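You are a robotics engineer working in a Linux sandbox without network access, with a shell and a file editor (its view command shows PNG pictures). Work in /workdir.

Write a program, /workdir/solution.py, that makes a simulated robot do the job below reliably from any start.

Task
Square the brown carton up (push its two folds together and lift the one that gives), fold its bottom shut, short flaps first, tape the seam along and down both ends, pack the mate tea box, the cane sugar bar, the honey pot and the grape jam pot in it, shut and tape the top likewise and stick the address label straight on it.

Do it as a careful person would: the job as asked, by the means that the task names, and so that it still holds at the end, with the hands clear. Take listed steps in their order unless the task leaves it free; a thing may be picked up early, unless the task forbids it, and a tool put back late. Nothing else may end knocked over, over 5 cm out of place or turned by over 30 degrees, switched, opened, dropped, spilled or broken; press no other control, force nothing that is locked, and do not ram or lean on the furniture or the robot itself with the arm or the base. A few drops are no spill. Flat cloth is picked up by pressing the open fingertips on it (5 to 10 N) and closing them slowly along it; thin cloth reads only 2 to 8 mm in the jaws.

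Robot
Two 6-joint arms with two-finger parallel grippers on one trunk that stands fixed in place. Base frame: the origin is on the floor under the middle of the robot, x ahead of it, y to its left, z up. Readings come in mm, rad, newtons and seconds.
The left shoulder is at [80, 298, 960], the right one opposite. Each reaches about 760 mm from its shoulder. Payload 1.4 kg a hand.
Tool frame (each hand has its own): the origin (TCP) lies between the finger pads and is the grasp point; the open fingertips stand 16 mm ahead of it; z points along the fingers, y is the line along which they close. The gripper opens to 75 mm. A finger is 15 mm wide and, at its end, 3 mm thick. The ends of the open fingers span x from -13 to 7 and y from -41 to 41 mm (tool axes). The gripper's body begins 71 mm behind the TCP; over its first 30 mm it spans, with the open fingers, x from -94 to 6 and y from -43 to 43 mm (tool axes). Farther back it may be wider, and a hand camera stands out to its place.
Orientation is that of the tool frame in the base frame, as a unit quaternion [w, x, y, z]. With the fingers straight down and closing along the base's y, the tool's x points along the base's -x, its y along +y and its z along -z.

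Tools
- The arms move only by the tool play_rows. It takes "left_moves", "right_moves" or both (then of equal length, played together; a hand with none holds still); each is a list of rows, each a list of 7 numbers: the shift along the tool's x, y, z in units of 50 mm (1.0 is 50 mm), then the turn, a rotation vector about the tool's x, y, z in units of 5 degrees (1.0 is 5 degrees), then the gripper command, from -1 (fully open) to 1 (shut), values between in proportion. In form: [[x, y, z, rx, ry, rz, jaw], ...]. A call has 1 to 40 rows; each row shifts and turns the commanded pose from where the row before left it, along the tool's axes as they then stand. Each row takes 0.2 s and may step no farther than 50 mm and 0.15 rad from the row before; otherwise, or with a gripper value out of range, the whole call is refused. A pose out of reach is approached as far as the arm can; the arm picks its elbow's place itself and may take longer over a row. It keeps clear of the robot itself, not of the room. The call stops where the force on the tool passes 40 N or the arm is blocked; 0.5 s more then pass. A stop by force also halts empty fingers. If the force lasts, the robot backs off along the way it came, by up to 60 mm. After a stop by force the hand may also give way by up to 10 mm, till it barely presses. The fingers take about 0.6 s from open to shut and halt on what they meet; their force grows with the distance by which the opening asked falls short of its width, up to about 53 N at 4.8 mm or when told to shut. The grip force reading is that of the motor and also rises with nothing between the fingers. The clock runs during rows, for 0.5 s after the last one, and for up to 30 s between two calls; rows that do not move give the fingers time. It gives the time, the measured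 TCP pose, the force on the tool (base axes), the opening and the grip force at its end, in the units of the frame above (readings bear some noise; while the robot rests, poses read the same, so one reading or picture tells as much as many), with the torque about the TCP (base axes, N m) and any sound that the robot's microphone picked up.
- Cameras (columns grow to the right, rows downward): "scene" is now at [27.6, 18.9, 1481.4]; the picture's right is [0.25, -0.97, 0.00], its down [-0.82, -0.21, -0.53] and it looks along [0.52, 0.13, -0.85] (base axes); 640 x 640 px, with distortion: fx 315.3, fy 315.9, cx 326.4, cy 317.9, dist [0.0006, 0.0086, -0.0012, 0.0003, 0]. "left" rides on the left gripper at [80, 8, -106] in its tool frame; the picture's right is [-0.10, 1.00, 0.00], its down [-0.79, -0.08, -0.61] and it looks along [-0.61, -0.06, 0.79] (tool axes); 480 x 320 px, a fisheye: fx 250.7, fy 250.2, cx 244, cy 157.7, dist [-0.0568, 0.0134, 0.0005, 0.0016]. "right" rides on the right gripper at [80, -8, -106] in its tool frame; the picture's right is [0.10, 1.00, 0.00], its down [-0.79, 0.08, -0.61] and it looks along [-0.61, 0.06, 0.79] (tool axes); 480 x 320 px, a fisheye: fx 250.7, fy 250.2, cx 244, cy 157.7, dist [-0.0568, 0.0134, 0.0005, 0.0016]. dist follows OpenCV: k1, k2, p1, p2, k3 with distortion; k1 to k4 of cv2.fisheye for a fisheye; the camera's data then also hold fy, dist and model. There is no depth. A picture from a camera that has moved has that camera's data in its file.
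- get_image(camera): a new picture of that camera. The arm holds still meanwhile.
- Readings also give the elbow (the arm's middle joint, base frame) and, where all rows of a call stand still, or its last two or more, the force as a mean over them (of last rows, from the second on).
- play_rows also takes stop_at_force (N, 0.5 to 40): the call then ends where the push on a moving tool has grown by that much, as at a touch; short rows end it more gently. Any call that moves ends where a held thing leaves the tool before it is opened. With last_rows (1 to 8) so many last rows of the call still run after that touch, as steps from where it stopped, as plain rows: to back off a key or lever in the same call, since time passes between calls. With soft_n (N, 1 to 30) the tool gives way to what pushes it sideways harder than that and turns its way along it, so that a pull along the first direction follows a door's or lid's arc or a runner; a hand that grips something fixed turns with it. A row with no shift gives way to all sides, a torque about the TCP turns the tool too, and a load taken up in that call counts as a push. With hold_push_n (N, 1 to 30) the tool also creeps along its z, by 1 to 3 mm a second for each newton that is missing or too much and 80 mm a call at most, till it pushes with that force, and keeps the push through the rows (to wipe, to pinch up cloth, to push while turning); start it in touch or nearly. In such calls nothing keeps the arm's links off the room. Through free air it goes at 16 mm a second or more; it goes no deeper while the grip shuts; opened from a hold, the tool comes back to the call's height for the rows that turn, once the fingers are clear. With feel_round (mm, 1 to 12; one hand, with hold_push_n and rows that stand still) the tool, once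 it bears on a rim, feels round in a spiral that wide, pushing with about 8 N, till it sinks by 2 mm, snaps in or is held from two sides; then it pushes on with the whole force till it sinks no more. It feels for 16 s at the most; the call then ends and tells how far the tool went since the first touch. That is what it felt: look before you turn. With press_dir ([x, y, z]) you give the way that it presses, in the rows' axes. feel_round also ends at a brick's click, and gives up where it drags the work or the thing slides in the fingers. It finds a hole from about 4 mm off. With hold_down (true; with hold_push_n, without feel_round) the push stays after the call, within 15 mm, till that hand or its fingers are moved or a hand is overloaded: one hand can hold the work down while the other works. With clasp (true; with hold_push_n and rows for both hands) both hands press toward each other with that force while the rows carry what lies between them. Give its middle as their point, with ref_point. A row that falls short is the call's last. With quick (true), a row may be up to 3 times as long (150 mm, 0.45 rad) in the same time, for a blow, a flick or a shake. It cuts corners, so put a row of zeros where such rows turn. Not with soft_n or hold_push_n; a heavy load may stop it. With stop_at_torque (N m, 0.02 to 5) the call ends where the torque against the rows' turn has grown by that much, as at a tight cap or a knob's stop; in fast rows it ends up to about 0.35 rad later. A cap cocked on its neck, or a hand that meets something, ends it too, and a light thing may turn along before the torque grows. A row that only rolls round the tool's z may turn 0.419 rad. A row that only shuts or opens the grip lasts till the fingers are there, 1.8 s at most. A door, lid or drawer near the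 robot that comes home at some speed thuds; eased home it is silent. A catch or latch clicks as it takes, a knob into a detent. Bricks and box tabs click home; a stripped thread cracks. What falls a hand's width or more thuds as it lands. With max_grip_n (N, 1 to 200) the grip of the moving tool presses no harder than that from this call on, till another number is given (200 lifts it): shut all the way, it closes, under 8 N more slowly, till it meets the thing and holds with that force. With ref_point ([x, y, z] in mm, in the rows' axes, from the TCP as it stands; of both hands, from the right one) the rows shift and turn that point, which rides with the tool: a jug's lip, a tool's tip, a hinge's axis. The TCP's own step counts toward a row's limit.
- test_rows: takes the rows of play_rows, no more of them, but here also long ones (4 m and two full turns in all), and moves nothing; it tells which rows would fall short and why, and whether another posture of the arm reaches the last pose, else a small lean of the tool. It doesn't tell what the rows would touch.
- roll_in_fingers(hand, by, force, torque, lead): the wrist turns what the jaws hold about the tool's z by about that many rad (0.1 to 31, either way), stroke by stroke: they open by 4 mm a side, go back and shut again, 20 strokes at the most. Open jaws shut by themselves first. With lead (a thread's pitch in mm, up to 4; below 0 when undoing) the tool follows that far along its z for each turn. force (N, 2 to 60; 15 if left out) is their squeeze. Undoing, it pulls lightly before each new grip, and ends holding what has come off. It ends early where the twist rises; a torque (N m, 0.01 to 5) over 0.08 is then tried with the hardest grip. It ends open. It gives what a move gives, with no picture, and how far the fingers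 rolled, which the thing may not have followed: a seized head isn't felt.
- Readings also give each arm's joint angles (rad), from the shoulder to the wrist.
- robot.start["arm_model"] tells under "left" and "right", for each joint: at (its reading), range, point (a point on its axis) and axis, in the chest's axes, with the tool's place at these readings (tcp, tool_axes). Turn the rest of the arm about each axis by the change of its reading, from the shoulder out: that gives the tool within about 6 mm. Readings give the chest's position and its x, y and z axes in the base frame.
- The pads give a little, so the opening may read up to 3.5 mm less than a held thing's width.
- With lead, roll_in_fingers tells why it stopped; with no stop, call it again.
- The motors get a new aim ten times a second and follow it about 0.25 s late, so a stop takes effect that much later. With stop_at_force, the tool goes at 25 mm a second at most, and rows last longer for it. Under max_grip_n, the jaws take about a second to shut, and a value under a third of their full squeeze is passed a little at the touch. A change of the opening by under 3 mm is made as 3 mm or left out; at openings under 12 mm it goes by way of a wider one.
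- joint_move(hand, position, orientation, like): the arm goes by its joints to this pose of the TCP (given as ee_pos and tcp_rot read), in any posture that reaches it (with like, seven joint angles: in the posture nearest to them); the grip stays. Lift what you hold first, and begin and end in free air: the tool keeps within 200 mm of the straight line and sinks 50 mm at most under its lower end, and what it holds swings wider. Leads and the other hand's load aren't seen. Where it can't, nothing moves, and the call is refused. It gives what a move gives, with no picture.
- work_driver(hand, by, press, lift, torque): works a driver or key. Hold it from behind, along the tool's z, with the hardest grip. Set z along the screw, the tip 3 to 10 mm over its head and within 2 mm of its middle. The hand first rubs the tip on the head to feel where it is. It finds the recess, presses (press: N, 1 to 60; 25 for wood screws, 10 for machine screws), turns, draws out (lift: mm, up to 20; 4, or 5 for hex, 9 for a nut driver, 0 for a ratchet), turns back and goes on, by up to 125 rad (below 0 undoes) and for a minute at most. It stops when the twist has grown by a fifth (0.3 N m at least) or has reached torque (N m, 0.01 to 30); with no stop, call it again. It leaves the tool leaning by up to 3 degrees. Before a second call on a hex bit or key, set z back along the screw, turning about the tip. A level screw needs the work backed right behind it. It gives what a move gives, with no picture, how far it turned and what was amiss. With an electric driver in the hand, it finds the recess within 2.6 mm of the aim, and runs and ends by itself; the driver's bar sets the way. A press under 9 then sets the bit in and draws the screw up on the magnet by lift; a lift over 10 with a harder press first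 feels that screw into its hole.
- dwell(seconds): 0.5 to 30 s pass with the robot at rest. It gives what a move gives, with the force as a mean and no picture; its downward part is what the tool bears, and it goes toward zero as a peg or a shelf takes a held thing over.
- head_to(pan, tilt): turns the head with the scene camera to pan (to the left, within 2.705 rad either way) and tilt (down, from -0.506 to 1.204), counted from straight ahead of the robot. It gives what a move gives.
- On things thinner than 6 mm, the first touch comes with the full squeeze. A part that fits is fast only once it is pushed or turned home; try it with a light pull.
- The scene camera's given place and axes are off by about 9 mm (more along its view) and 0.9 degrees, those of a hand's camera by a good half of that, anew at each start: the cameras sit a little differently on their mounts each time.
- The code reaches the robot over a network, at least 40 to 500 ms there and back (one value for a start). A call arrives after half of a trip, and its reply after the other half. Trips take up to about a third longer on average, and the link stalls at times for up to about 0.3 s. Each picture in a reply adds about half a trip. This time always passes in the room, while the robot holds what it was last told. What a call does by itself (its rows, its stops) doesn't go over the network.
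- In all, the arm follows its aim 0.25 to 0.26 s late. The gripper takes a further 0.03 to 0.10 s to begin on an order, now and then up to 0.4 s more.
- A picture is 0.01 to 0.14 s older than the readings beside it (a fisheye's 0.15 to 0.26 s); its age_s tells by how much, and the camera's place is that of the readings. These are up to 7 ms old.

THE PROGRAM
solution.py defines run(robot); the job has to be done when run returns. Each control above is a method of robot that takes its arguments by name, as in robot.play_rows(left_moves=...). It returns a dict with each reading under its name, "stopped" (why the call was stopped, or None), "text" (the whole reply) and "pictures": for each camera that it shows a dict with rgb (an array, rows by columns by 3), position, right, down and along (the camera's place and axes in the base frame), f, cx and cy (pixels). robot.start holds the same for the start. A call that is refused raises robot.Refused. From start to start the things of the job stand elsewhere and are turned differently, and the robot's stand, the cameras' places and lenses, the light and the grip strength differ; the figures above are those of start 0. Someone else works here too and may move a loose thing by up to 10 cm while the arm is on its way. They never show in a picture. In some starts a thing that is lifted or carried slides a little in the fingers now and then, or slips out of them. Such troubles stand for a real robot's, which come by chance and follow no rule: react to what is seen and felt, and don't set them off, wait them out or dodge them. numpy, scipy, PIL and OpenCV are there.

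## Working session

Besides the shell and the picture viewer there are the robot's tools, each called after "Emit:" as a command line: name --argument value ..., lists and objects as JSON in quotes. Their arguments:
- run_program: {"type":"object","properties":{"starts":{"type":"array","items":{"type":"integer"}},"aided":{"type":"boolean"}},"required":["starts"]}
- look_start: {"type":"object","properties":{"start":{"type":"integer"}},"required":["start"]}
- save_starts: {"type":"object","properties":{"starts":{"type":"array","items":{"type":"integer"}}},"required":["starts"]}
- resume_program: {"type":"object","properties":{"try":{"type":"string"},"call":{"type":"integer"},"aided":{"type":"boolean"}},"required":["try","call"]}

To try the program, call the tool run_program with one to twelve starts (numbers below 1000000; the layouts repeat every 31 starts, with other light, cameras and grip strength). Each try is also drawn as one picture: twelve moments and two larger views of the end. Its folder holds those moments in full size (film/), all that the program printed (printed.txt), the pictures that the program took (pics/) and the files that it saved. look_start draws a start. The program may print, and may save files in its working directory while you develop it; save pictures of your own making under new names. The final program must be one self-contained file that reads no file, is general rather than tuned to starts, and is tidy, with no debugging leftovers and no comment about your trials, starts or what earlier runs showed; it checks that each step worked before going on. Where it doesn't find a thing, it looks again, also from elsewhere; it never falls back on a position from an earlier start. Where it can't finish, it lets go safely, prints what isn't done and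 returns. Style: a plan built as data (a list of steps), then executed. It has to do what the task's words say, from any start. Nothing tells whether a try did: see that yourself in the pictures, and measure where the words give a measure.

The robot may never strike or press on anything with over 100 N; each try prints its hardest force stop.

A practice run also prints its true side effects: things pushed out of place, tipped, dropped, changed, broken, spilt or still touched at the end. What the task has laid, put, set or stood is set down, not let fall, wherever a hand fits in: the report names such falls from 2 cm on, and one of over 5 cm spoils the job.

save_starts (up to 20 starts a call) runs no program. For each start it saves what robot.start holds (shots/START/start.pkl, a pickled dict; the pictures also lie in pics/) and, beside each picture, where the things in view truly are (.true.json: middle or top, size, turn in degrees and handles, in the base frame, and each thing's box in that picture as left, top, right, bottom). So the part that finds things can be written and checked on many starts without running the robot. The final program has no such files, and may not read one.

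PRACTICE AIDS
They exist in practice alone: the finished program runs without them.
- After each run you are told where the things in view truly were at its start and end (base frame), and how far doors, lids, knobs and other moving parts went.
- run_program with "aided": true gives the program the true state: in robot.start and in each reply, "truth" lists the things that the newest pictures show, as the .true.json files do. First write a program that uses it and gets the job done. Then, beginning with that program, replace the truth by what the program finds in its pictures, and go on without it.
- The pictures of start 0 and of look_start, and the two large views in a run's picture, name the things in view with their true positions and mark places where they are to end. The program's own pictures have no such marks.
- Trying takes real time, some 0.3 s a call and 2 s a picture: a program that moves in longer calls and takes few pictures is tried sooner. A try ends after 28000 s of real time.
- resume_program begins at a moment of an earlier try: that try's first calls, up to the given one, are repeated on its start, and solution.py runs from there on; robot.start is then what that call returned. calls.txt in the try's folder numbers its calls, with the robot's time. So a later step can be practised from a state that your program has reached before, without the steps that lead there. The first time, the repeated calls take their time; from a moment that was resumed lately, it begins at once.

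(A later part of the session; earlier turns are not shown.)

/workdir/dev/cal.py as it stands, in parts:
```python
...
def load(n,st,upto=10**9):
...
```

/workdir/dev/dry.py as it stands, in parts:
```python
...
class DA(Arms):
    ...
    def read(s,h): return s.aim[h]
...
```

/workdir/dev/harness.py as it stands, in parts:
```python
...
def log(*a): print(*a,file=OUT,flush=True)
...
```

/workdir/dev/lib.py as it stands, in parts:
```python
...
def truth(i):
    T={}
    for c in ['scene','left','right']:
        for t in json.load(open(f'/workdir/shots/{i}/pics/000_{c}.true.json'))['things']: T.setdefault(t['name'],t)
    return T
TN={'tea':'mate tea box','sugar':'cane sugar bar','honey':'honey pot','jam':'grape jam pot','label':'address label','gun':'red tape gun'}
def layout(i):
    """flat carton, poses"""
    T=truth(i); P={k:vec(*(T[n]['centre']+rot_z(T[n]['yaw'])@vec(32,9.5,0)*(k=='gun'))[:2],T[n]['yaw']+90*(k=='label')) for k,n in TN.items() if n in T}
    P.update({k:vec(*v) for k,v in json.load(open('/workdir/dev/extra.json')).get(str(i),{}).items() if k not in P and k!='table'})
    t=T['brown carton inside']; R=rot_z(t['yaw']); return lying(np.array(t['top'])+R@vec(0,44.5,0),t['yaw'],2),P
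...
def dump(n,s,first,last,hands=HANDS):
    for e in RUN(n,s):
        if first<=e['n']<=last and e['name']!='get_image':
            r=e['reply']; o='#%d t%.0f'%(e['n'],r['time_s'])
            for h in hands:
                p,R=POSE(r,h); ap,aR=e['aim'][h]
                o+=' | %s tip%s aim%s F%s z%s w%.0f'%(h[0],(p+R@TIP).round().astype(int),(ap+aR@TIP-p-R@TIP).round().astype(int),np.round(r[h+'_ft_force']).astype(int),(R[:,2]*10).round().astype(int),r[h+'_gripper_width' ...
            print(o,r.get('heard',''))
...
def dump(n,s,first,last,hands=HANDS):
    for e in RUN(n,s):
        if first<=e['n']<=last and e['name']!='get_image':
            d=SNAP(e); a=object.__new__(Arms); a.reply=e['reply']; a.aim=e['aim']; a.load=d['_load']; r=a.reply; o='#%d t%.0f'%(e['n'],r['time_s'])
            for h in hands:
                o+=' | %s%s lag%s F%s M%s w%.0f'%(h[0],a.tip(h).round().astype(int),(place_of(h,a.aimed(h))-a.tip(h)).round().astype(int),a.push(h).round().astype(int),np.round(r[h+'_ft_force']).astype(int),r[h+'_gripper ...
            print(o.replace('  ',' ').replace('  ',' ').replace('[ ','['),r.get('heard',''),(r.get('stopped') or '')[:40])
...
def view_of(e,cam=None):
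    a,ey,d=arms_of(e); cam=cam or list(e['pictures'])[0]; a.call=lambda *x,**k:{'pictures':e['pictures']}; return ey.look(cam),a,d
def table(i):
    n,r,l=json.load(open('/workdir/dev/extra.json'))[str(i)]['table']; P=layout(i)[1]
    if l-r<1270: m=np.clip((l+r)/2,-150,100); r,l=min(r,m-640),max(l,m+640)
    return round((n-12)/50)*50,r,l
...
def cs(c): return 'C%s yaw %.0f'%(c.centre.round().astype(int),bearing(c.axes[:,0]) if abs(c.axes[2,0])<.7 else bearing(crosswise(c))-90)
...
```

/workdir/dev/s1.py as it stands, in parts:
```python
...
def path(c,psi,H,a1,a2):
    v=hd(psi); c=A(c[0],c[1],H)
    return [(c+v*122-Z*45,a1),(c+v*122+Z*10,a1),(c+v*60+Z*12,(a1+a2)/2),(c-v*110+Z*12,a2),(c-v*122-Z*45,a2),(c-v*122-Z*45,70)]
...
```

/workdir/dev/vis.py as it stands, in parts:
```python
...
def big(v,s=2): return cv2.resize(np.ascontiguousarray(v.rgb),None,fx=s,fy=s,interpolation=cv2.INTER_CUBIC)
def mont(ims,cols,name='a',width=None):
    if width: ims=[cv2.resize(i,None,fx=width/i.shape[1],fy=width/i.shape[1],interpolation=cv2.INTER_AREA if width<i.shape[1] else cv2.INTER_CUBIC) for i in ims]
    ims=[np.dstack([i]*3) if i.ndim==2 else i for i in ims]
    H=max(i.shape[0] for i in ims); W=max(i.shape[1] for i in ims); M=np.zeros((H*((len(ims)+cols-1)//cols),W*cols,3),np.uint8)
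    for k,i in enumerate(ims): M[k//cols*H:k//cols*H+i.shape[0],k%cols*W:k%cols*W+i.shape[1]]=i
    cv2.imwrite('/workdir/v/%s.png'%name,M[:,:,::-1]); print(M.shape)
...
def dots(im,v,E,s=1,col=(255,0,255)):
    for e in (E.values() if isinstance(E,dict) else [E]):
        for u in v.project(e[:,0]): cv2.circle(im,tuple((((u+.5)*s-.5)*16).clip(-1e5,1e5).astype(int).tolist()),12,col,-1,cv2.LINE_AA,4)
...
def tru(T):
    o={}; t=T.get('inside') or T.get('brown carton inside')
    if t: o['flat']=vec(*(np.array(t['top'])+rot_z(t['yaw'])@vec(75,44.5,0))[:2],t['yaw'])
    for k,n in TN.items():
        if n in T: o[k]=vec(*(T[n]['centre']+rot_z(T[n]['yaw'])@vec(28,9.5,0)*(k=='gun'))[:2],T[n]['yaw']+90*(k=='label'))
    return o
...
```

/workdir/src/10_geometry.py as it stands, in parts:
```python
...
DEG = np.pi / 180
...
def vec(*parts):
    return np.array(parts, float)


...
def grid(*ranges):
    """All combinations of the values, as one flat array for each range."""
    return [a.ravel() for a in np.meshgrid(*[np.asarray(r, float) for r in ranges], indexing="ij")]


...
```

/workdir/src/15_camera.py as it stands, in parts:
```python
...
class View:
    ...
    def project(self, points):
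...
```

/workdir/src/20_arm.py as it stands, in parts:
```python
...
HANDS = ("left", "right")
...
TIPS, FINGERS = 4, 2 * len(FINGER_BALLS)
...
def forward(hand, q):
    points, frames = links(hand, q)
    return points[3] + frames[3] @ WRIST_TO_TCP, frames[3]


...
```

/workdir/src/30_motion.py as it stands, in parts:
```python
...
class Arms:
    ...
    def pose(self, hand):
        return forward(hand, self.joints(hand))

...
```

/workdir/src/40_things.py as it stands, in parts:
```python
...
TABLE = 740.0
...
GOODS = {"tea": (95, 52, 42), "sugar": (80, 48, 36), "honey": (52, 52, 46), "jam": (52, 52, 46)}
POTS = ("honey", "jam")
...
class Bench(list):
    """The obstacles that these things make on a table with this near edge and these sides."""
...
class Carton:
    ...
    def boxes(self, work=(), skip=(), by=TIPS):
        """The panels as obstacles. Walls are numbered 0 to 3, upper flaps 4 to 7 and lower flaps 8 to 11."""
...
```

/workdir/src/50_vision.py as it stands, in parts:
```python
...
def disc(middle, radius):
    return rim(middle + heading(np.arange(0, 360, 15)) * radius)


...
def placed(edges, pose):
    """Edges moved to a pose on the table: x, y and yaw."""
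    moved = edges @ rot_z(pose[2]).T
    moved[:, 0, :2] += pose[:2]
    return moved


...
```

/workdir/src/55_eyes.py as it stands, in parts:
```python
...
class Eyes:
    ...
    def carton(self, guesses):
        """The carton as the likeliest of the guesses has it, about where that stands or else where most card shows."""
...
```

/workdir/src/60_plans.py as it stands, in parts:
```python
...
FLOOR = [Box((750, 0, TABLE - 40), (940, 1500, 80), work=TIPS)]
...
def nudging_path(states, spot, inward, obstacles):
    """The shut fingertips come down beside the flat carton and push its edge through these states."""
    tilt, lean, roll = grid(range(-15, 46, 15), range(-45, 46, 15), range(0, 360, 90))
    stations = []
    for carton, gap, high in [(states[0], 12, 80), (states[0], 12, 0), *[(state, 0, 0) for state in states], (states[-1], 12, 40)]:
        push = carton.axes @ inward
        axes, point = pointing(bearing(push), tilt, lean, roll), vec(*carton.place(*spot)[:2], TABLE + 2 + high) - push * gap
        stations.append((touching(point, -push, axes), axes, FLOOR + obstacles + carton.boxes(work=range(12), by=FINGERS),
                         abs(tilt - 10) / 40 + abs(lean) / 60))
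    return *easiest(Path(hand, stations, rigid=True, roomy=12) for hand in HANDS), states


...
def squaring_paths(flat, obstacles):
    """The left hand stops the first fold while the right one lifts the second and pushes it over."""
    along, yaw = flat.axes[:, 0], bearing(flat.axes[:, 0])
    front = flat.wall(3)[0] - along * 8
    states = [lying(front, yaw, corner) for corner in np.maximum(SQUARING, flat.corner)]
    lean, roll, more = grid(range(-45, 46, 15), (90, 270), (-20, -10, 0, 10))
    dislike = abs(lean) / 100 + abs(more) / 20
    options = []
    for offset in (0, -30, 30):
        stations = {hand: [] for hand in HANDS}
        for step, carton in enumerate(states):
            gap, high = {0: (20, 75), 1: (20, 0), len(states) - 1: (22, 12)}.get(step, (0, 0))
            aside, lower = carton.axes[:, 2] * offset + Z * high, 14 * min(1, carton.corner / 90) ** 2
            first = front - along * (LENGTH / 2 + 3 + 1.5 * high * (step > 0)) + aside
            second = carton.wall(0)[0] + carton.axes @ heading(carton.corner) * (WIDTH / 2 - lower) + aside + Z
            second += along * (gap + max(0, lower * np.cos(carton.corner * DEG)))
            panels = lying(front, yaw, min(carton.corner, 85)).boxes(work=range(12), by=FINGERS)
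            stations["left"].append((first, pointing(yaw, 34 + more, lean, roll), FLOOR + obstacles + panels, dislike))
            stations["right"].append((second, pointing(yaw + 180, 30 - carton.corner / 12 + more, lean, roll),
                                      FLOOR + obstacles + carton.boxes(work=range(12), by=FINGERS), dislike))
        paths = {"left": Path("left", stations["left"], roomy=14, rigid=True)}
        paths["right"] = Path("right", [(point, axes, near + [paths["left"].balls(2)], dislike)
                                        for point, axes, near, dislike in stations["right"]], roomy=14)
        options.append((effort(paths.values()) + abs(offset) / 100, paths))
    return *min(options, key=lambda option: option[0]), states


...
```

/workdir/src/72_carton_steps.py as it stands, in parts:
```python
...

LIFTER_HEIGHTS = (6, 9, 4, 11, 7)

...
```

```bash
cd /workdir/dev; cat dry.py; cat lib.py; cat res.py; cat /tmp/sq.py; cat /tmp/sq2.py; cat cset.py; cat z.py
```

```text
import lib
from lib import *
import sys,traceback,os
from multiprocessing import Pool
from top import topview,sheet
G=vars(lib); OUT=[]; W={'w':2.5}
G['loaded']=lambda hand,q,*a,**k:q+1e-4
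_sound=sound
def snd(plan,what): OUT.append('%s:%.0f'%(''.join(w[:4] for w in what.split() if w!='the')[:9],plan[0])); return _sound(plan,what)
G['sound']=snd
class DA(Arms):
    def __init__(s):
        s.aim={h:parked(h) for h in HANDS}; s.asked=dict.fromkeys(HANDS,75); s.load=dict.fromkeys(HANDS); s.adrift=dict.fromkeys(HANDS,False); s.reply={'stopped':None}; s.n=0; s.heard=''
    def call(s,*a,**k): s.n+=1; return s.reply
    def read(s,h): return s.aim[h]
    def opening(s,h): return s.asked[h] or W['w']
    def travel(s,hand,goal,obs,opening=None,pace=45,trailing=None):
        ex=s.extra(hand) if trailing is None else trailing
        q0=s.joints(hand); o=obs+[s.balls(OTHER[hand])]; w=max(s.opening(hand),s.asked[hand] if opening is None else opening)
        r=np.vstack([q0,route(hand,q0,goal,w,o,ex)]); g=clearance(hand,np.linspace(r[:-1],r[1:],12).reshape(-1,6),w,o,ex); e=clearance(hand,r[[0,-1]],w,o,ex)
        if g.min()<min(3,e.min()-3) or e.min()<-3: OUT.append('ROUTE(%s %s %.0f %.0f %.0f)'%(CUR[0],hand[0],e[0],g.min(),e[1]))
        if opening is not None: s.asked[hand]=opening
        s.play({hand:r[1:]},pace)
class DE:
    def carton(s,g): return g[0]
CUR=['']
Job.locate=lambda s,n:(s.park(),s.poses[n])[1]
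Job.confirm=lambda *a:None
GunGrip.is_held=Held.is_held=lambda *a:True
def sq(job):
    paths,states=snd(squaring_paths(job.carton,job.around()),'square'); job.arms.begin({h:p.q[0] for h,p in paths.items()},job.everything(),0); job.carton=states[-1]
G['sight_gun']=lambda job,q:job.arms.travel('right',q,job.everything())
G['find_label_on_carton']=lambda job:(setattr(job,'label_on',vec(*job.carton.place(0,LABEL_ASIDE)[:2],bearing(job.carton.axes[:,0]))),job.label_on)[1]
_to=Roller.to
def to(s,x,z,pitch,push=vec(0,0,0)):
    s.arms.heard='snap' if x<-END and pitch>44 and z<10 else 'rip'; _to(s,x,z,pitch,push)
Roller.to=to
def f(i):
    OUT.clear(); j=Job(DA(),DE()); j.carton,j.poses=layout(i); j.table=table(i); t=time.time(); cs=[j.carton]; P=None
    try:
        for what,steps in PLAN[1:STOP]:
            for st in steps:
                n=CUR[0]=getattr(st,'__name__','pack'); (sq if n=='square_up' else st)(j)
                if n=='clear_away': P=dict(j.poses)
                if n in('shift_flat','true_up','set_on_bottom'): cs.append(j.carton)
    except Trouble as e: pickle.dump((j.poses,vars(j.carton),j.table),open(f'/tmp/fail_{i}.pkl','wb')); OUT.append('FAIL '+n+' '+str(e))
    except Exception: OUT.append(traceback.format_exc()[-600:])
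    o=[x for x in OUT if VERB or not (x.split(':')[-1].isdigit() and int(x.split(':')[-1])<6)]
    return '%2d n%d t%.0f '%(i,j.arms.n,time.time()-t)+' '.join(o),topview(P or j.poses,cs,j.table[0],title=str(i))
STOP=int(os.environ.get('STOP',99)); VERB=os.environ.get('V')
if __name__=='__main__':
    ims=[]
    with Pool(2) as p:
        for o,im in p.imap(f,[int(a) for a in sys.argv[1:]] or range(31)): print(o,flush=True); ims.append(im)
    sheet(ims,5)
import glob,pickle,numpy as np
np.set_printoptions(precision=1,suppress=True,linewidth=170)
exec(''.join(open(f).read() for f in sorted(glob.glob('/workdir/src/*.py'))))
def LOG(n): return pickle.load(open(glob.glob('/workdir/runs/%03d_*'%n)[0]+'/log.pkl','rb'))
def Q(r,h): return np.delete(r[h+'_joint angles'],2)
import json,time
def truth(i):
    T={}
    for c in ['scene','left','right']:
        for t in json.load(open(f'/workdir/shots/{i}/pics/000_{c}.true.json'))['things']: T.setdefault(t['name'],t)
    return T
TN={'tea':'mate tea box','sugar':'cane sugar bar','honey':'honey pot','jam':'grape jam pot','label':'address label','gun':'red tape gun'}
def layout(i):
    """flat carton, poses"""
    T=truth(i); P={k:vec(*(T[n]['centre']+rot_z(T[n]['yaw'])@vec(32,9.5,0)*(k=='gun'))[:2],T[n]['yaw']+90*(k=='label')) for k,n in TN.items() if n in T}
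    P.update({k:vec(*v) for k,v in json.load(open('/workdir/dev/extra.json')).get(str(i),{}).items() if k not in P and k!='table'})
    t=T['brown carton inside']; R=rot_z(t['yaw']); return lying(np.array(t['top'])+R@vec(0,44.5,0),t['yaw'],2),P
def around(P,*skip): return [s for k,p in P.items() if k not in skip for s in solids(k,p)]
def POSE(r,h):
    w,x,y,z=r[h+'_tcp_rot']; return np.array(r[h+'_ee_pos'],float),Rotation.from_quat([x,y,z,w]).as_matrix()
def Q(r,h): return inverse(h,*POSE(r,h),at=0)[0]
def RUN(n,s=None): return pickle.load(open(glob.glob('/workdir/runs/%03d_start%s'%(n,'*' if s is None else s))[0]+'/log.pkl','rb'))['log']
def dump(n,s,first,last,hands=HANDS):
    for e in RUN(n,s):
        if first<=e['n']<=last and e['name']!='get_image':
            r=e['reply']; o='#%d t%.0f'%(e['n'],r['time_s'])
            for h in hands:
                p,R=POSE(r,h); ap,aR=e['aim'][h]
                o+=' | %s tip%s aim%s F%s z%s w%.0f'%(h[0],(p+R@TIP).round().astype(int),(ap+aR@TIP-p-R@TIP).round().astype(int),np.round(r[h+'_ft_force']).astype(int),(R[:,2]*10).round().astype(int),r[h+'_gripper_width'])
            print(o,r.get('heard',''))
import base64
def thaw(v):
    if isinstance(v,list): return [thaw(x) for x in v]
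        d={k:thaw(x) for k,x in v.items() if k!='__c'}
        if '__c' not in v: return d
        o=object.__new__(globals()[v['__c']]); o.__dict__.update(d); return o
    return v
def SNAP(e):
    d=thaw(pickle.loads(base64.b64decode(e['snap']))); off=d['_cal'][0]
    for h in HANDS: set_offset(h,off[h])
    return d
def dump(n,s,first,last,hands=HANDS):
    for e in RUN(n,s):
        if first<=e['n']<=last and e['name']!='get_image':
            d=SNAP(e); a=object.__new__(Arms); a.reply=e['reply']; a.aim=e['aim']; a.load=d['_load']; r=a.reply; o='#%d t%.0f'%(e['n'],r['time_s'])
            for h in hands:
                o+=' | %s%s lag%s F%s M%s w%.0f'%(h[0],a.tip(h).round().astype(int),(place_of(h,a.aimed(h))-a.tip(h)).round().astype(int),a.push(h).round().astype(int),np.round(r[h+'_ft_force']).astype(int),r[h+'_gripper_width'])
            print(o.replace('  ',' ').replace('  ',' ').replace('[ ','['),r.get('heard',''),(r.get('stopped') or '')[:40])
def arms_of(e):
    d=SNAP(e); a=object.__new__(Arms); a.reply=e['reply']; a.aim=e['aim']; a.load=d['_load']; ey=object.__new__(Eyes); ey.arms=a; _,ey.errors,ey.mounts=d['_cal']; return a,ey,d
def view_of(e,cam=None):
    a,ey,d=arms_of(e); cam=cam or list(e['pictures'])[0]; a.call=lambda *x,**k:{'pictures':e['pictures']}; return ey.look(cam),a,d
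def table(i):
    n,r,l=json.load(open('/workdir/dev/extra.json'))[str(i)]['table']; P=layout(i)[1]
    if l-r<1270: m=np.clip((l+r)/2,-150,100); r,l=min(r,m-640),max(l,m+640)
    return round((n-12)/50)*50,r,l
def failed(i):
    P,c,t=pickle.load(open(f'/tmp/fail_{i}.pkl','rb')); return P,Carton(**c),t
def cs(c): return 'C%s yaw %.0f'%(c.centre.round().astype(int),bearing(c.axes[:,0]) if abs(c.axes[2,0])<.7 else bearing(crosswise(c))-90)
FRICTION = vec(0.5, 0.8, 0.8, 0.1, 0.08, 0.08)
def _push(self, hand, at=TIP):
    q = self.joints(hand)
    torque = STIFFNESS * (self.aimed(hand) - self.bearing_load(hand, q))
    lever = jacobian(hand, q, self.tip(hand, at))[:3].T
    return np.linalg.lstsq(lever / FRICTION[:, None], torque / FRICTION, rcond=None)[0]
Arms.push=_push
def I(v): return str(np.round(v).astype(int)).replace('  ',' ').replace('  ',' ').replace('[ ','[')
#!/usr/bin/env python3
"""res.py try call [try call ...] -> python source restoring the commanded state"""
import sys,pickle,glob,numpy as np
out=[]
for name,call in zip(sys.argv[1::2],sys.argv[2::2]):
    n,*st=name.split('_'); t=glob.glob(f'/workdir/runs/{int(n):03d}_'+('start'+st[0] if st else '*'))[0]; L=pickle.load(open(t+'/log.pkl','rb'))
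    e=[x for x in L['log'] if x['n']==int(call)][0]
    out.append(dict(tag=t.split('start')[-1],n=e['n'],aim={h:v.tolist() for h,v in e['aim'].items()},asked={h:float(v) for h,v in e['asked'].items()},reply=e['reply'],T=e['T'],snap=e.get('snap')))
print('RESUMES=',repr(out))
import sys; sys.path.insert(0,'/workdir/dev')
from lib import *
def show(n,s,a0,a1):
    L=RUN(n,s); print('---',n,s)
    flat=None
    for e in L:
        if a0<=e['n']<=a1 and e['name']=='play_rows' and 'square_up' in e['where']+['square_up']*('squeeze' in e['where'] or 'touch_table' in e['where']):
            a,ey,d=arms_of(e); c=d['carton']; yaw=bearing(c.axes[:,0]); R=rot_z(yaw); o=c.wall(3)[0]*vec(1,1,0)+Z*TABLE
            s_='#%d'%e['n']
            for h in HANDS:
                p,A=a.pose(h); s_+=' | %s%s F%s M%s z%s x%s'%(h[0],((a.tip(h)-o)@R).round(1),I(a.push(h)@R),I(np.array(e['reply'][h+'_ft_force'])@R),I(A[:,2]@R*57.3),I(A[:,0]@R*10))
            print(s_.replace('  ',' ').replace('  ',' '),e['where'][-4:-2])
for arg in sys.argv[1:]:
    show(*map(int,arg.split(',')))
import sys; sys.path.insert(0,'/workdir/dev')
from lib import *
import os
for d in sorted(glob.glob('/workdir/runs/*_start*')):
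    n=int(os.path.basename(d)[:3])
    if n<int(sys.argv[1]) or not os.path.exists(d+'/log.pkl'): continue
    try: L=[e for e in pickle.load(open(d+'/log.pkl','rb'))['log'] if e['name']=='play_rows' and 'reply' in e]
    except Exception as e: continue
    if not L: continue
    tips={h:np.array([POSE(e['reply'],h)[0]+POSE(e['reply'],h)[1]@TIP for e in L]) for h in HANDS}
    span=norm(tips['right']-tips['left']); low=(tips['left'][:,2]<752)&(span<440)
    k=0
    while k<len(L):
        if not(low[k] and tips['right'][k,2]<765 and span[k]>350): k+=1; continue
        j=k
        while j<len(L) and low[j]: j+=1
        g=L[k:j]; al=unit((tips['right'][k]-tips['left'][k])*vec(1,1,0)); z=tips['right'][k:j,2]
        F=np.array([np.array(e['reply']['right_ft_force'])@al for e in g]); A={h:POSE(g[0]['reply'],h)[1] for h in HANDS}
        lean={h:np.arcsin(abs(A[h][2,0]))/DEG for h in HANDS}; tilt={h:np.arcsin(abs(A[h][:,2]@al))/DEG for h in HANDS}
        print(os.path.basename(d),'#%d'%g[0]['n'],'lean %d/%d tilt %d/%d'%(lean['left'],lean['right'],tilt['left'],tilt['right']),'z0 %.0f'%z[0],' '.join('%.0f,%.0f,%.0f'%(zz-z[0],f,s-370) for zz,f,s in list(zip(z,F,span[k:j]))[:17] if 320<s<392))
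        k=j
from lib import *
import sys
from multiprocessing import Pool
S=pickle.load(open('/tmp/cset.pkl','rb'))
def one(k):
    name,vv,ex,t,w=S[k]; v=object.__new__(View); v.__dict__.update(vv); ex=Carton(**ex); t=Carton(**t); o=[]
    if abs(ex.axes[2,2])<.7 or t.axes[2,2]*ex.axes[2,2]<.5: return o
    tests=[('',ex)]
    if WRONG:
        tests=[]
        if max(t.upper)<20: tests=[('S',ex.folded({0:78,1:78}))]
        elif max(t.upper[2:])<20: tests=[('L',ex.folded({0:87,1:87,2:40,3:48}))]
        elif max(t.upper[2:])<60: tests=[('T',ex.folded({0:90,1:90,2:90,3:90}))]
    for tag,g in tests:
        ev,sh,c=fit_carton(v,g); du=vec(*c.upper)-t.upper
        if max(t.upper[2:])>25: du[:2]=0
        o.append((name+tag,ev,sh,c.centre-t.centre,wrap(bearing(c.axes[:,0])-bearing(t.axes[:,0])),c.corner-t.corner,du,t.upper,w))
    return o
WRONG=len(sys.argv)>1
R=[r for o in Pool(2).map(one,range(len(S))) for r in o]
for name,ev,sh,dc,dy,dk,du,tu,w in R:
    if norm(dc[:2])>7 or abs(dy)>3 or abs(dk)>3 or abs(du).max()>10 or sh<.8: print(name,'%.0f %.2f'%(ev,sh),I(dc),I([dy,dk]),I(du),'true',I(tu),w)
print(len(R),'rms',np.sqrt(np.mean([np.r_[r[3][:2],r[4],r[5],r[6]].clip(-10,10)**2 for r in R],0)))
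"""z.py cols half width  run_start:n,n,n ... : scene crops round the carton"""
from vis import *
import sys
ims=[]; cols,half,width=map(int,sys.argv[1:4])
for a in sys.argv[4:]:
    r,ns=a.split(':'); n,s=r.split('_'); L=RUN(int(n),s)
    for k in map(int,ns.split(',')):
        e=[e for e in L if e['pictures'] and e['n']<=k][-1]; cam=list(e['pictures'])[0]; v=View(e['pictures'][cam]); im=v.rgb
        if cam=='scene':
            d=SNAP(e); u=v.project(d['carton'].centre+Z*30).astype(int); im=im[max(0,u[1]-half):u[1]+half,max(0,u[0]-half):u[0]+half]
        im=cv2.resize(np.ascontiguousarray(im),None,fx=width/im.shape[1],fy=width/im.shape[1],interpolation=cv2.INTER_CUBIC); cv2.putText(im,'%s #%d'%(r,e['n']),(3,14),0,.5,(255,255,0),1); ims.append(im)
mont(ims,cols)
```

```bash
cd /workdir; cp -r src bak_src_4; python3 - <<'EOF'
import re
p='/workdir/src/60_plans.py'; s=open(p).read()
s=s.replace('''    """The left hand stops the first fold while the right one lifts the second and pushes it over."""''','''    """The left hand stops the first fold while the right one lifts the second, with level fingertips, and pushes it over."""''')
s=s.replace('''    lean, roll, more = grid(range(-45, 46, 15), (90, 270), (-20, -10, 0, 10))
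    dislike = abs(lean) / 100 + abs(more) / 20
''','''    lean, roll, more = grid((-45, -30, -14, -7, 0, 7, 14, 30, 45), (90, 270), (-20, -10, 0, 10))
    dislike = abs(lean) / 100 + abs(more) / 20
''')
s=s.replace('''                                      FLOOR + obstacles + carton.boxes(work=range(12), by=FINGERS), dislike))
        paths = {"left"''','''                                      FLOOR + obstacles + carton.boxes(work=range(12), by=FINGERS),
                                      dislike + (lean / 11) ** 4 * (step < 4)))
        paths = {"left"''')
open(p,'w').write(s)
EOF
cat > /tmp/sqa.py <<'EOF'
import sys; sys.path.insert(0,'/workdir/dev')
from lib import *
from multiprocessing import Pool
def f(i):
    c,P=layout(i); th=Bench({k:v for k,v in P.items() if k not in GOODS},*table(i))
    cost,paths,st=squaring_paths(c,th); o='%2d %s cost %.1f '%(i,cs(c),cost)
    al=c.axes[:,0]
    for h in HANDS:
        o+=' %s strain %.1f'%(h[0],paths[h].strain)
        for k in (2,3):
            A=forward(h,paths[h].q[k])[1]; o+=' lean %.0f tilt %.0f'%(np.arcsin(abs(A[2,0]))/DEG,np.arcsin(abs(A[:,2]@al))/DEG)
    return o
for o in Pool(2).map(f,range(31)): print(o)
EOF
OMP_NUM_THREADS=1 python3 /tmp/sqa.py; python3 /tmp/sq2.py 80 | cut -c1-230
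```

```text
 0 C[449  81 745] yaw -98 cost 0.8  l strain 0.2 lean 0 tilt 34 lean 0 tilt 34 r strain 0.0 lean 0 tilt 30 lean 0 tilt 28
 1 C[433 -88 745] yaw -93 cost 0.7  l strain 0.2 lean 0 tilt 34 lean 0 tilt 34 r strain 0.0 lean 0 tilt 30 lean 0 tilt 28
 2 C[440  19 745] yaw -66 cost 3.1  l strain 0.9 lean 30 tilt 24 lean 30 tilt 24 r strain 0.4 lean 7 tilt 30 lean 7 tilt 28
 3 C[464  11 745] yaw -108 cost 41.3  l strain 29.1 lean 7 tilt 14 lean 7 tilt 14 r strain 0.0 lean 0 tilt 30 lean 0 tilt 28
 4 C[477 -95 745] yaw -122 cost 75.6  l strain 38.8 lean 30 tilt 14 lean 30 tilt 14 r strain 0.0 lean 0 tilt 30 lean 0 tilt 28
 5 C[442 -75 745] yaw -76 cost 0.5  l strain 0.2 lean 0 tilt 34 lean 0 tilt 34 r strain 0.0 lean 0 tilt 30 lean 0 tilt 28
 6 C[451  87 745] yaw -91 cost 0.5  l strain 0.2 lean 0 tilt 34 lean 0 tilt 34 r strain 0.0 lean 0 tilt 30 lean 0 tilt 28
 7 C[ 425 -103  745] yaw -88 cost 0.4  l strain 0.2 lean 0 tilt 34 lean 0 tilt 34 r strain 0.0 lean 0 tilt 30 lean 0 tilt 28
 8 C[ 480 -132  745] yaw -90 cost 2.2  l strain 0.9 lean 30 tilt 24 lean 30 tilt 24 r strain 0.0 lean 0 tilt 30 lean 0 tilt 28
 9 C[510 -21 745] yaw -91 cost 0.5  l strain 0.2 lean 0 tilt 34 lean 0 tilt 34 r strain 0.0 lean 0 tilt 30 lean 0 tilt 28
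10 C[518 -46 745] yaw -89 cost 2.0  l strain 0.7 lean 14 tilt 24 lean 14 tilt 24 r strain 0.0 lean 0 tilt 30 lean 0 tilt 28
11 C[477 -45 745] yaw -74 cost 0.8  l strain 0.2 lean 0 tilt 34 lean 0 tilt 34 r strain 0.0 lean 7 tilt 30 lean 7 tilt 28
12 C[504 -29 745] yaw -70 cost 2.2  l strain 0.2 lean 0 tilt 34 lean 0 tilt 34 r strain 0.9 lean 7 tilt 20 lean 7 tilt 18
13 C[474 -36 745] yaw 5 cost 1569.8  l strain 2.8 lean 0 tilt 24 lean 0 tilt 24 r strain 1068.9 lean 30 tilt 10 lean 45 tilt 8
14 C[492  32 745] yaw -77 cost 1.1  l strain 0.2 lean 0 tilt 34 lean 0 tilt 34 r strain 0.2 lean 0 tilt 30 lean 0 tilt 28
15 C[446   6 745] yaw -89 cost 4.9  l strain 2.3 lean 45 tilt 24 lean 45 tilt 24 r strain 0.0 lean 0 tilt 30 lean 0 tilt 28
16 C[508 -41 745] yaw -84 cost 0.6  l strain 0.2 lean 0 tilt 34 lean 0 tilt 34 r strain 0.0 lean 7 tilt 30 lean 7 tilt 28
17 C[525  52 745] yaw -73 cost 2.3  l strain 0.2 lean 0 tilt 34 lean 0 tilt 34 r strain 0.3 lean 14 tilt 30 lean 14 tilt 28
18 C[444  95 745] yaw -99 cost 0.7  l strain 0.3 lean 7 tilt 34 lean 7 tilt 34 r strain 0.0 lean 0 tilt 30 lean 0 tilt 28
19 C[474  43 745] yaw -99 cost 1.0  l strain 0.3 lean 7 tilt 34 lean 7 tilt 34 r strain 0.0 lean 0 tilt 30 lean 0 tilt 28
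20 C[524 -18 745] yaw -92 cost 0.8  l strain 0.2 lean 0 tilt 34 lean 0 tilt 34 r strain 0.0 lean 0 tilt 30 lean 0 tilt 28
21 C[ 444 -104  745] yaw -80 cost 0.6  l strain 0.2 lean 0 tilt 34 lean 0 tilt 34 r strain 0.2 lean 0 tilt 30 lean 0 tilt 28
22 C[496 -90 745] yaw -119 cost 39.9  l strain 29.9 lean 30 tilt 14 lean 30 tilt 14 r strain 0.0 lean 0 tilt 30 lean 0 tilt 28
23 C[480  68 745] yaw -90 cost 2.3  l strain 0.9 lean 30 tilt 34 lean 30 tilt 34 r strain 0.0 lean 0 tilt 30 lean 0 tilt 28
24 C[483 -83 745] yaw -94 cost 0.4  l strain 0.2 lean 0 tilt 34 lean 0 tilt 34 r strain 0.0 lean 0 tilt 30 lean 0 tilt 28
25 C[487 -32 745] yaw -108 cost 2.6  l strain 0.9 lean 30 tilt 24 lean 30 tilt 24 r strain 0.0 lean 0 tilt 30 lean 0 tilt 28
26 C[405 113 745] yaw -92 cost 2.0  l strain 0.7 lean 14 tilt 24 lean 14 tilt 24 r strain 0.0 lean 0 tilt 30 lean 0 tilt 28
27 C[ 482 -117  745] yaw -90 cost 0.6  l strain 0.2 lean 0 tilt 34 lean 0 tilt 34 r strain 0.2 lean 0 tilt 30 lean 0 tilt 28
28 C[520  -4 745] yaw -81 cost 0.9  l strain 0.2 lean 0 tilt 34 lean 0 tilt 34 r strain 0.0 lean 7 tilt 30 lean 7 tilt 28
29 C[ 442 -116  745] yaw -89 cost 0.7  l strain 0.2 lean 0 tilt 34 lean 0 tilt 34 r strain 0.0 lean 0 tilt 30 lean 0 tilt 28
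30 C[418 -91 745] yaw -84 cost 0.4  l strain 0.2 lean 0 tilt 34 lean 0 tilt 34 r strain 0.0 lean 0 tilt 30 lean 0 tilt 28
096_start1 #95 lean 0/2 tilt 32/29 z0 743 5,1,7 8,4,-5 59,6,-5 61,7,-5 62,9,-6 63,9,-11 103,5,-25 130,5,-45 136,0,-44 127,-1,19
096_start10 #68 lean 18/1 tilt 32/29 z0 742 5,2,3 8,4,-7 62,6,-9 62,10,-10 64,9,-12 66,11,-14 71,11,-23 105,5,-31 130,-0,14
096_start13 #108 lean 1/33 tilt 29/20 z0 753 
096_start17 #122 lean 2/28 tilt 34/30 z0 749 3,1,5 4,4,-3 55,6,-4 56,6,-6 59,11,-7 59,10,-8 60,14,-10 60,15,-11 59,17,-12 58,18,-13 58,22,-15 58,22,-17
096_start5 #100 lean 2/11 tilt 32/30 z0 745 5,1,7 8,4,-4 59,8,-4 61,9,-6 63,10,-6 62,14,-8 64,12,-16 104,2,-26 131,4,-46 140,0,-43 129,0,20
103_start0 #93 lean 3/1 tilt 35/27 z0 737 11,2,9 4,2,7 5,4,-3 58,7,-3 60,8,-4 61,9,-5 63,6,-11 106,6,-26
103_start10 #69 lean 18/0 tilt 32/30 z0 742 4,0,4 7,0,1 11,3,-7 61,5,-9 63,8,-11 65,9,-13 66,11,-17 106,3,-32 136,0,-49
103_start13 #110 lean 1/32 tilt 29/19 z0 749 9,-1,8 4,-1,6 3,6,0 57,8,1 59,10,-1 59,11,-2 60,12,-4 62,16,-5 60,15,-7 61,14,-9 57,0,15 60,-1,2 60,0,2
103_start13 #139 lean 1/33 tilt 29/29 z0 764 -9,1,6 -8,5,-0 42,9,1 41,9,-1 44,10,-3 44,11,-6 46,12,-12 92,2,-25 114,4,-43 119,-1,-38
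103_start17 #113 lean 2/29 tilt 35/30 z0 750 3,-1,2 7,1,2 9,5,-3 130,-1,-49 131,0,19
103_start17 #139 lean 2/29 tilt 34/30 z0 749 7,1,4 9,0,3 19,1,-39 18,-0,-37 18,0,-37
103_start17 #159 lean 2/29 tilt 35/30 z0 749 3,1,6 3,2,-3 56,7,-4 57,8,-5 58,10,-7 60,11,-8 61,14,-10 61,15,-11 60,16,-13 61,19,-14 61,21,-16 59,2,-1 10,-0,11
103_start17 #185 lean 2/29 tilt 34/30 z0 749 10,1,3 9,4,-3 134,-0,-48 131,-1,18
103_start17 #209 lean 2/29 tilt 34/30 z0 749 6,-1,6 12,5,-3 134,-1,-48 132,-2,20
```

```bash
cd /workdir; sed -i 's/LIFTER_HEIGHTS = (6, 9, 4, 11, 7)/LIFTER_HEIGHTS = (6, 7.5, 4.5, 9, 6)/' src/72_carton_steps.py; grep -h "confirm" runs/103_*/out.txt | head -70; cat dev/vis.py
```

```text
#48 confirm honey right [358 -201    0] 0.75 [-1  0  0]
#50 confirm honey right [358 -201    0] 0.71 [-1  0  0]
#70 confirm jam right [527 -197    0] 0.74 [-4 -1  0]
#72 confirm jam right [526 -198    0] 0.73 [-5 -2  0]
#285 confirm tea left [347 434 103] 0.94 [0 1 0]
#287 confirm tea left [346 435 104] 0.91 [-1  2  1]
#314 confirm sugar left [456 489 147] 1.00 [-1  1  0]
#316 confirm sugar left [456 487 147] 1.00 [-1 -1  0]
#347 confirm honey right [454 -319    0] 0.67 [-1  1  0]
#349 confirm honey right [451 -316    0] 0.46 [-4  4  0]
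#368 confirm honey right [475 -267    0] 0.66 [-2  1  0]
#370 confirm honey right [471 -267    0] 0.67 [-6  1  0]
#399 confirm jam right [547 -319    0] 0.71 [-9  4  0]
#401 confirm jam right [540 -319    0] 0.56 [-16   4   0]
#417 confirm jam right [557 -329    0] 0.71 [-10   3   0]
#419 confirm jam right [551 -328    0] 0.55 [-16   4   0]
#435 confirm jam right [572 -336    0] 0.69 [-5  5  0]
#437 confirm jam right [561 -333    0] 0.51 [-16   8   0]
#452 confirm jam right [583 -339    0] 0.69 [-5  6  0]
#454 confirm jam right [577 -335    0] 0.57 [-11  10   0]
#469 confirm jam right [587 -352    0] 0.69 [-5  6  0]
#471 confirm jam right [581 -348    0] 0.58 [-11  10   0]
#47 confirm jam right [506 -296    0] 0.91 [-1  0  0]
#49 confirm jam right [506 -296    0] 0.82 [-1  0  0]
#301 confirm tea left [492 472 149] 0.87 [1 -1  0]
#303 confirm tea left [518 460 149] 0.90 [-28  12  -1]
#333 confirm tea left [573 427 148] 0.90 [0 -1 -1]
#335 confirm tea left [576 428 149] 0.91 [3 0 0]
#363 confirm sugar left [454 305 145] 0.99 [1 -1  0]
#365 confirm sugar left [454 307 146] 0.87 [1 1 1]
#400 confirm honey right [401 -280    0] 0.64 [2 -2  0]
#402 confirm honey right [402 -280    0] 0.63 [3 -2  0]
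#427 confirm jam right [456 -422    0] 0.65 [-2 -2  0]
#429 confirm jam right [456 -425    0] 0.60 [-2 -5  0]
#48 confirm honey right [387 -248    0] 0.71 [1 -1  0]
#50 confirm honey right [387 -248    0] 0.68 [1 -1  0]
#69 confirm jam right [497 -242    0] 0.93 [-1 -3  0]
#71 confirm jam right [497 -241    0] 0.81 [-1 -2  0]
#457 confirm tea left [383 539 137] 0.85 [-1  1  0]
#459 confirm tea left [383 537 136] 0.71 [-1 -1 -1]
#488 confirm sugar left [444 395 134] 0.96 [-2  0  0]
#490 confirm sugar left [445 396 136] 0.79 [-1  1  2]
#520 confirm honey right [412 -369    0] 0.65 [-1 -3  0]
#522 confirm honey right [412 -372    0] 0.50 [-1 -6  0]
#548 confirm jam right [513 -369    0] 0.65 [-2 -2  0]
#550 confirm jam right [514 -371    0] 0.64 [-1 -4  0]
#48 confirm tea left [473 321 137] 0.99 [-1 -3  0]
#50 confirm tea left [474 322 137] 0.99 [0 -2  0]
#69 confirm honey right [409 -192    0] 0.62 [-5  3  0]
#71 confirm honey right [407 -193    0] 0.53 [-7  2  0]
#91 confirm jam right [545 -197    0] 0.72 [-1  2  0]
#93 confirm jam right [541 -199    0] 0.71 [-5  0  0]
#54 confirm tea left [397 176  39] 0.96 [-1  0  0]
#56 confirm tea left [398 176  39] 0.97 [0 0 0]
#82 confirm tea left [398 178  39] 0.97 [0 1 0]
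#84 confirm tea left [398 177  39] 0.97 [0 0 0]
#110 confirm tea left [396 178  40] 0.97 [-2  1  0]
#112 confirm tea left [397 178  40] 0.96 [-1  1  0]
#139 confirm tea left [395 180  41] 0.97 [-1  1  1]
#141 confirm tea left [395 179  40] 0.97 [-1  0  0]
#167 confirm tea left [395 180  41] 0.97 [0 0 0]
#169 confirm tea left [395 180  41] 0.98 [0 0 0]
from lib import *
CORN=np.array([(a,b,c) for a in(-.5,.5) for b in(-.5,.5) for c in(-.5,.5)])
EDG=[(i,j) for i in range(8) for j in range(i) if bin(i^j).count('1')==1]
def wire(im,v,box,col=(255,0,255),s=1):
    c=box.centre+(CORN*2*box.half)@box.axes.T
    for i,j in EDG: cv2.polylines(im,[(((v.project(np.linspace(c[i],c[j],8))+.5)*s-.5)*16).clip(-1e5,1e5).astype(np.int32)],False,col,1,cv2.LINE_AA,4)
def big(v,s=2): return cv2.resize(np.ascontiguousarray(v.rgb),None,fx=s,fy=s,interpolation=cv2.INTER_CUBIC)
def mont(ims,cols,name='a',width=None):
    if width: ims=[cv2.resize(i,None,fx=width/i.shape[1],fy=width/i.shape[1],interpolation=cv2.INTER_AREA if width<i.shape[1] else cv2.INTER_CUBIC) for i in ims]
    ims=[np.dstack([i]*3) if i.ndim==2 else i for i in ims]
    H=max(i.shape[0] for i in ims); W=max(i.shape[1] for i in ims); M=np.zeros((H*((len(ims)+cols-1)//cols),W*cols,3),np.uint8)
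    for k,i in enumerate(ims): M[k//cols*H:k//cols*H+i.shape[0],k%cols*W:k%cols*W+i.shape[1]]=i
    cv2.imwrite('/workdir/v/%s.png'%name,M[:,:,::-1]); print(M.shape)
from scipy.optimize import least_squares
def START(i): return pickle.load(open(f'/workdir/shots/{i}/start.pkl','rb'))
def true_view(i,cam):
    v=View(START(i)['pictures'][cam]); T=json.load(open(f'/workdir/shots/{i}/pics/000_{cam}.true.json'))['things']; H,W=v.rgb.shape[:2]
    obs=[(t['centre']+(CORN*t['size'])@rot_z(t['yaw']).T,np.array(t['box'],float)) for t in T if 'box' in t and len(t.get('size',()))==3]
    def res(x):
        w=v.moved(x); r=[]
        for c,b in obs:
            u=w.project(c); r+=list((np.r_[u.min(0),u.max(0)]-b)*((b>1)&(b<vec(W,H,W,H)-2)))
        return np.r_[r,x/vec(8,8,8,1,1,1)*(.4 if cam=='scene' else .1)]
    f=least_squares(res,np.zeros(6),loss='soft_l1'); w=v.moved(f.x); w.err=f.x; w.rms=np.sqrt((f.fun**2).mean()); w.n=len(obs); return w
def rect(c,yaw,a,b,z): return [vec(*c[:2],z)+rot_z(yaw)@vec(i*a/2,j*b/2,0) for i,j in((1,1),(-1,1),(-1,-1),(1,-1))]
def known_edges(T):
    E={}; t=T['inside'] if 'inside' in T else T['brown carton inside']; yaw=t['yaw']; c=np.array(t['top'])+rot_z(yaw)@vec(75,44.5,0)
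    E['card']=rim(rect(c,yaw,370,251,751),10)
    for k,n in(('honey','honey pot'),('jam','grape jam pot')):
        if n in T: E[k]=rim(vec(*T[n]['centre'][:2],785)+heading(np.arange(0,360,18))*25.5)
    t=T['address label']; E['white']=rim(rect(t['centre'],t['yaw'],76,114,815))
    return E
def cam_fit(v,E,about=None,spread=(10,10,10,3,3,3)):
    tn=tones_of(v); M={k:likeness(tn,k) for k in E}
    return refine(lambda x:[(v.moved(x,about),M[k],E[k]) for k in E],np.zeros(6),spread,(20,16,12,8,5,3,2,2))
def dots(im,v,E,s=1,col=(255,0,255)):
    for e in (E.values() if isinstance(E,dict) else [E]):
        for u in v.project(e[:,0]): cv2.circle(im,tuple((((u+.5)*s-.5)*16).clip(-1e5,1e5).astype(int).tolist()),12,col,-1,cv2.LINE_AA,4)
def topdown(v,origin,R,xs,ys,z,px=1.):
    x,y=np.meshgrid(np.arange(*xs,px),np.arange(ys[1],ys[0],-px)); P=vec(*origin[:2],0)+np.stack([x,y,0*x+z],-1)@R.T
    return sample(np.ascontiguousarray(v.rgb),v.project(P))
TN={'tea':'mate tea box','sugar':'cane sugar bar','honey':'honey pot','jam':'grape jam pot','label':'address label','gun':'red tape gun'}
def tru(T):
    o={}; t=T.get('inside') or T.get('brown carton inside')
    if t: o['flat']=vec(*(np.array(t['top'])+rot_z(t['yaw'])@vec(75,44.5,0))[:2],t['yaw'])
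    for k,n in TN.items():
        if n in T: o[k]=vec(*(T[n]['centre']+rot_z(T[n]['yaw'])@vec(28,9.5,0)*(k=='gun'))[:2],T[n]['yaw']+90*(k=='label'))
    return o
def perr(k,p,t): d=p-t; d[2]=wrap(d[2],{'gun':360,'honey':.01,'jam':.01}.get(k,180)); return d
```

```bash
cd /workdir/dev; cat > /tmp/potset.py <<'EOF'
import sys; sys.path.insert(0,'/workdir/dev')
from vis import *
import re,os
S=[]
for d in sorted(glob.glob('/workdir/runs/*_start*')):
    n=int(os.path.basename(d)[:3])
    if n<96 or not os.path.exists(d+'/out.txt'): continue
    rows=re.findall(r'#(\d+) confirm (\w+) (\w+)',open(d+'/out.txt').read())
    if not rows: continue
    L={e['n']:e for e in pickle.load(open(d+'/log.pkl','rb'))['log']}
    for k,name,hand in rows:
        e=L[int(k)]
        if not e['pictures']: continue
        try: v,a,dd=view_of(e)
        except Exception as ex: print(d,k,ex); continue
        t=tru(e['T'])
        if name not in t: continue
        S.append((os.path.basename(d).replace('start','')+'#'+k,name,{k:x for k,x in vars(v).items() if k!='shades'},dd['poses'][name],t[name],a.pose(hand)))
pickle.dump(S,open('/tmp/potset.pkl','wb')); print(len(S))
EOF
OMP_NUM_THREADS=1 python3 /tmp/potset.py
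cat > /tmp/potv.py <<'EOF'
import sys; sys.path.insert(0,'/workdir/dev')
from vis import *
S=pickle.load(open('/tmp/potset.pkl','rb')); ims=[]
for tag,name,vv,p,t,hp in S:
    if name not in POTS or tag not in sys.argv[1:]: continue
    v=object.__new__(View); v.__dict__.update(vv)
    im=big(v,2)
    for z,r in ((45,25.5),(0,25.5)): dots(im,v,placed(disc(Z*(TABLE+z),r),t),2)
    u=(v.project(vec(*t[:2],TABLE+25))*2).astype(int); im=np.pad(im,((200,200),(200,200),(0,0)))[u[1]+50:u[1]+350,u[0]+50:u[0]+350].copy(); cv2.putText(im,tag,(3,14),0,.5,(255,255,0),1); ims.append(im)
mont(ims,4)
EOF
python3 /tmp/potv.py 103_0#48 103_0#50 103_0#72 103_0#349 103_0#399 103_0#401 103_0#437 103_10#402 103_10#429 103_13#522 103_17#71 103_17#93
```

```text
62
(900, 1200, 3)
```

View /workdir/v/a.png

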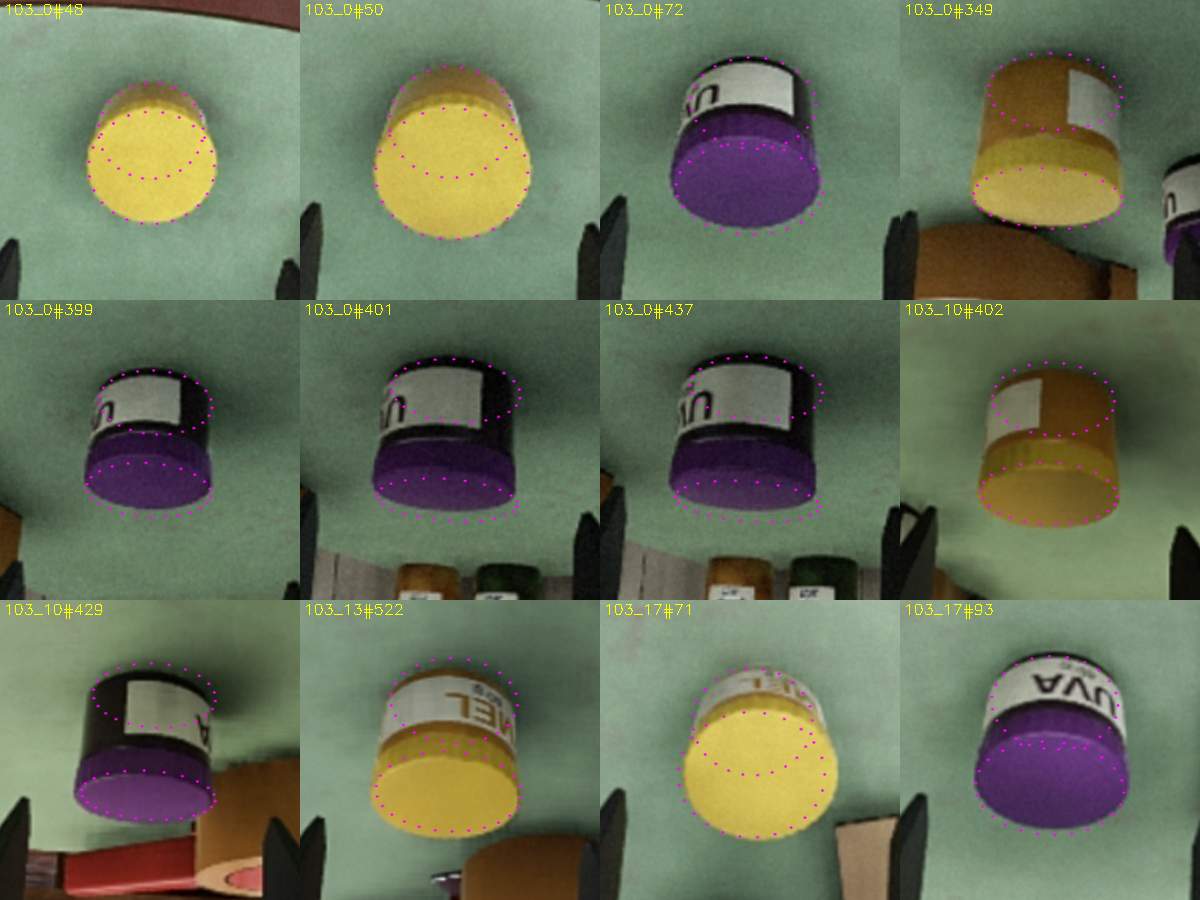

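```bash
cd /workdir/dev; python3 - <<'EOF'
from lib import *
for i in list(range(0,31,3))+[100,105,111]:
    T=truth(i); print(i,*[(k,T[n]['size'],round(T[n]['centre'][2],1)) for k,n in TN.items() if n in T and k in GOODS])
EOF
```

```text
0 ('tea', [95.0, 52.0, 42.0], 761.0) ('sugar', [80.0, 48.0, 36.0], 758.0) ('honey', [52.0, 52.0, 46.0], 763.0) ('jam', [52.0, 52.0, 46.0], 763.0)
3 ('tea', [95.0, 52.0, 42.0], 761.0) ('sugar', [80.0, 48.0, 36.0], 758.0) ('honey', [52.0, 52.0, 46.0], 763.0) ('jam', [52.0, 52.0, 46.0], 763.0)
6 ('tea', [95.0, 52.0, 42.0], 761.0) ('sugar', [80.0, 48.0, 36.0], 758.0) ('honey', [52.0, 52.0, 46.0], 763.0) ('jam', [52.0, 52.0, 46.0], 763.0)
9 ('tea', [95.0, 52.0, 42.0], 761.0) ('sugar', [80.0, 48.0, 36.0], 758.0) ('honey', [52.0, 52.0, 46.0], 763.0) ('jam', [52.0, 52.0, 46.0], 763.0)
12 ('tea', [95.0, 52.0, 42.0], 761.0) ('sugar', [80.0, 48.0, 36.0], 758.0) ('honey', [52.0, 52.0, 46.0], 763.0) ('jam', [52.0, 52.0, 46.0], 763.0)
15 ('tea', [95.0, 52.0, 42.0], 761.0) ('sugar', [80.0, 48.0, 36.0], 758.0) ('honey', [52.0, 52.0, 46.0], 763.0) ('jam', [52.0, 52.0, 46.0], 763.0)
18 ('tea', [95.0, 52.0, 42.0], 761.0) ('sugar', [80.0, 48.0, 36.0], 758.0) ('honey', [52.0, 52.0, 46.0], 763.0) ('jam', [52.0, 52.0, 46.0], 763.0)
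21 ('tea', [95.0, 52.0, 42.0], 761.0) ('sugar', [80.0, 48.0, 36.0], 758.0) ('honey', [52.0, 52.0, 46.0], 763.0) ('jam', [52.0, 52.0, 46.0], 763.0)
24 ('tea', [95.0, 52.0, 42.0], 761.0) ('sugar', [80.0, 48.0, 36.0], 758.0) ('honey', [52.0, 52.0, 46.0], 763.0) ('jam', [52.0, 52.0, 46.0], 763.0)
27 ('tea', [95.0, 52.0, 42.0], 761.0) ('sugar', [80.0, 48.0, 36.0], 758.0) ('honey', [52.0, 52.0, 46.0], 763.0) ('jam', [52.0, 52.0, 46.0], 763.0)
30 ('tea', [95.0, 52.0, 42.0], 761.0) ('sugar', [80.0, 48.0, 36.0], 758.0) ('honey', [52.0, 52.0, 46.0], 763.0) ('jam', [52.0, 52.0, 46.0], 763.0)
100 ('tea', [95.0, 52.0, 42.0], 761.0) ('sugar', [80.0, 48.0, 36.0], 758.0) ('honey', [52.0, 52.0, 46.0], 763.0) ('jam', [52.0, 52.0, 46.0], 763.0)
105 ('tea', [95.0, 52.0, 42.0], 761.0) ('sugar', [80.0, 48.0, 36.0], 758.0) ('honey', [52.0, 52.0, 46.0], 763.0) ('jam', [52.0, 52.0, 46.0], 763.0)
111 ('tea', [95.0, 52.0, 42.0], 761.0) ('sugar', [80.0, 48.0, 36.0], 758.0) ('honey', [52.0, 52.0, 46.0], 763.0) ('jam', [52.0, 52.0, 46.0], 763.0)
```

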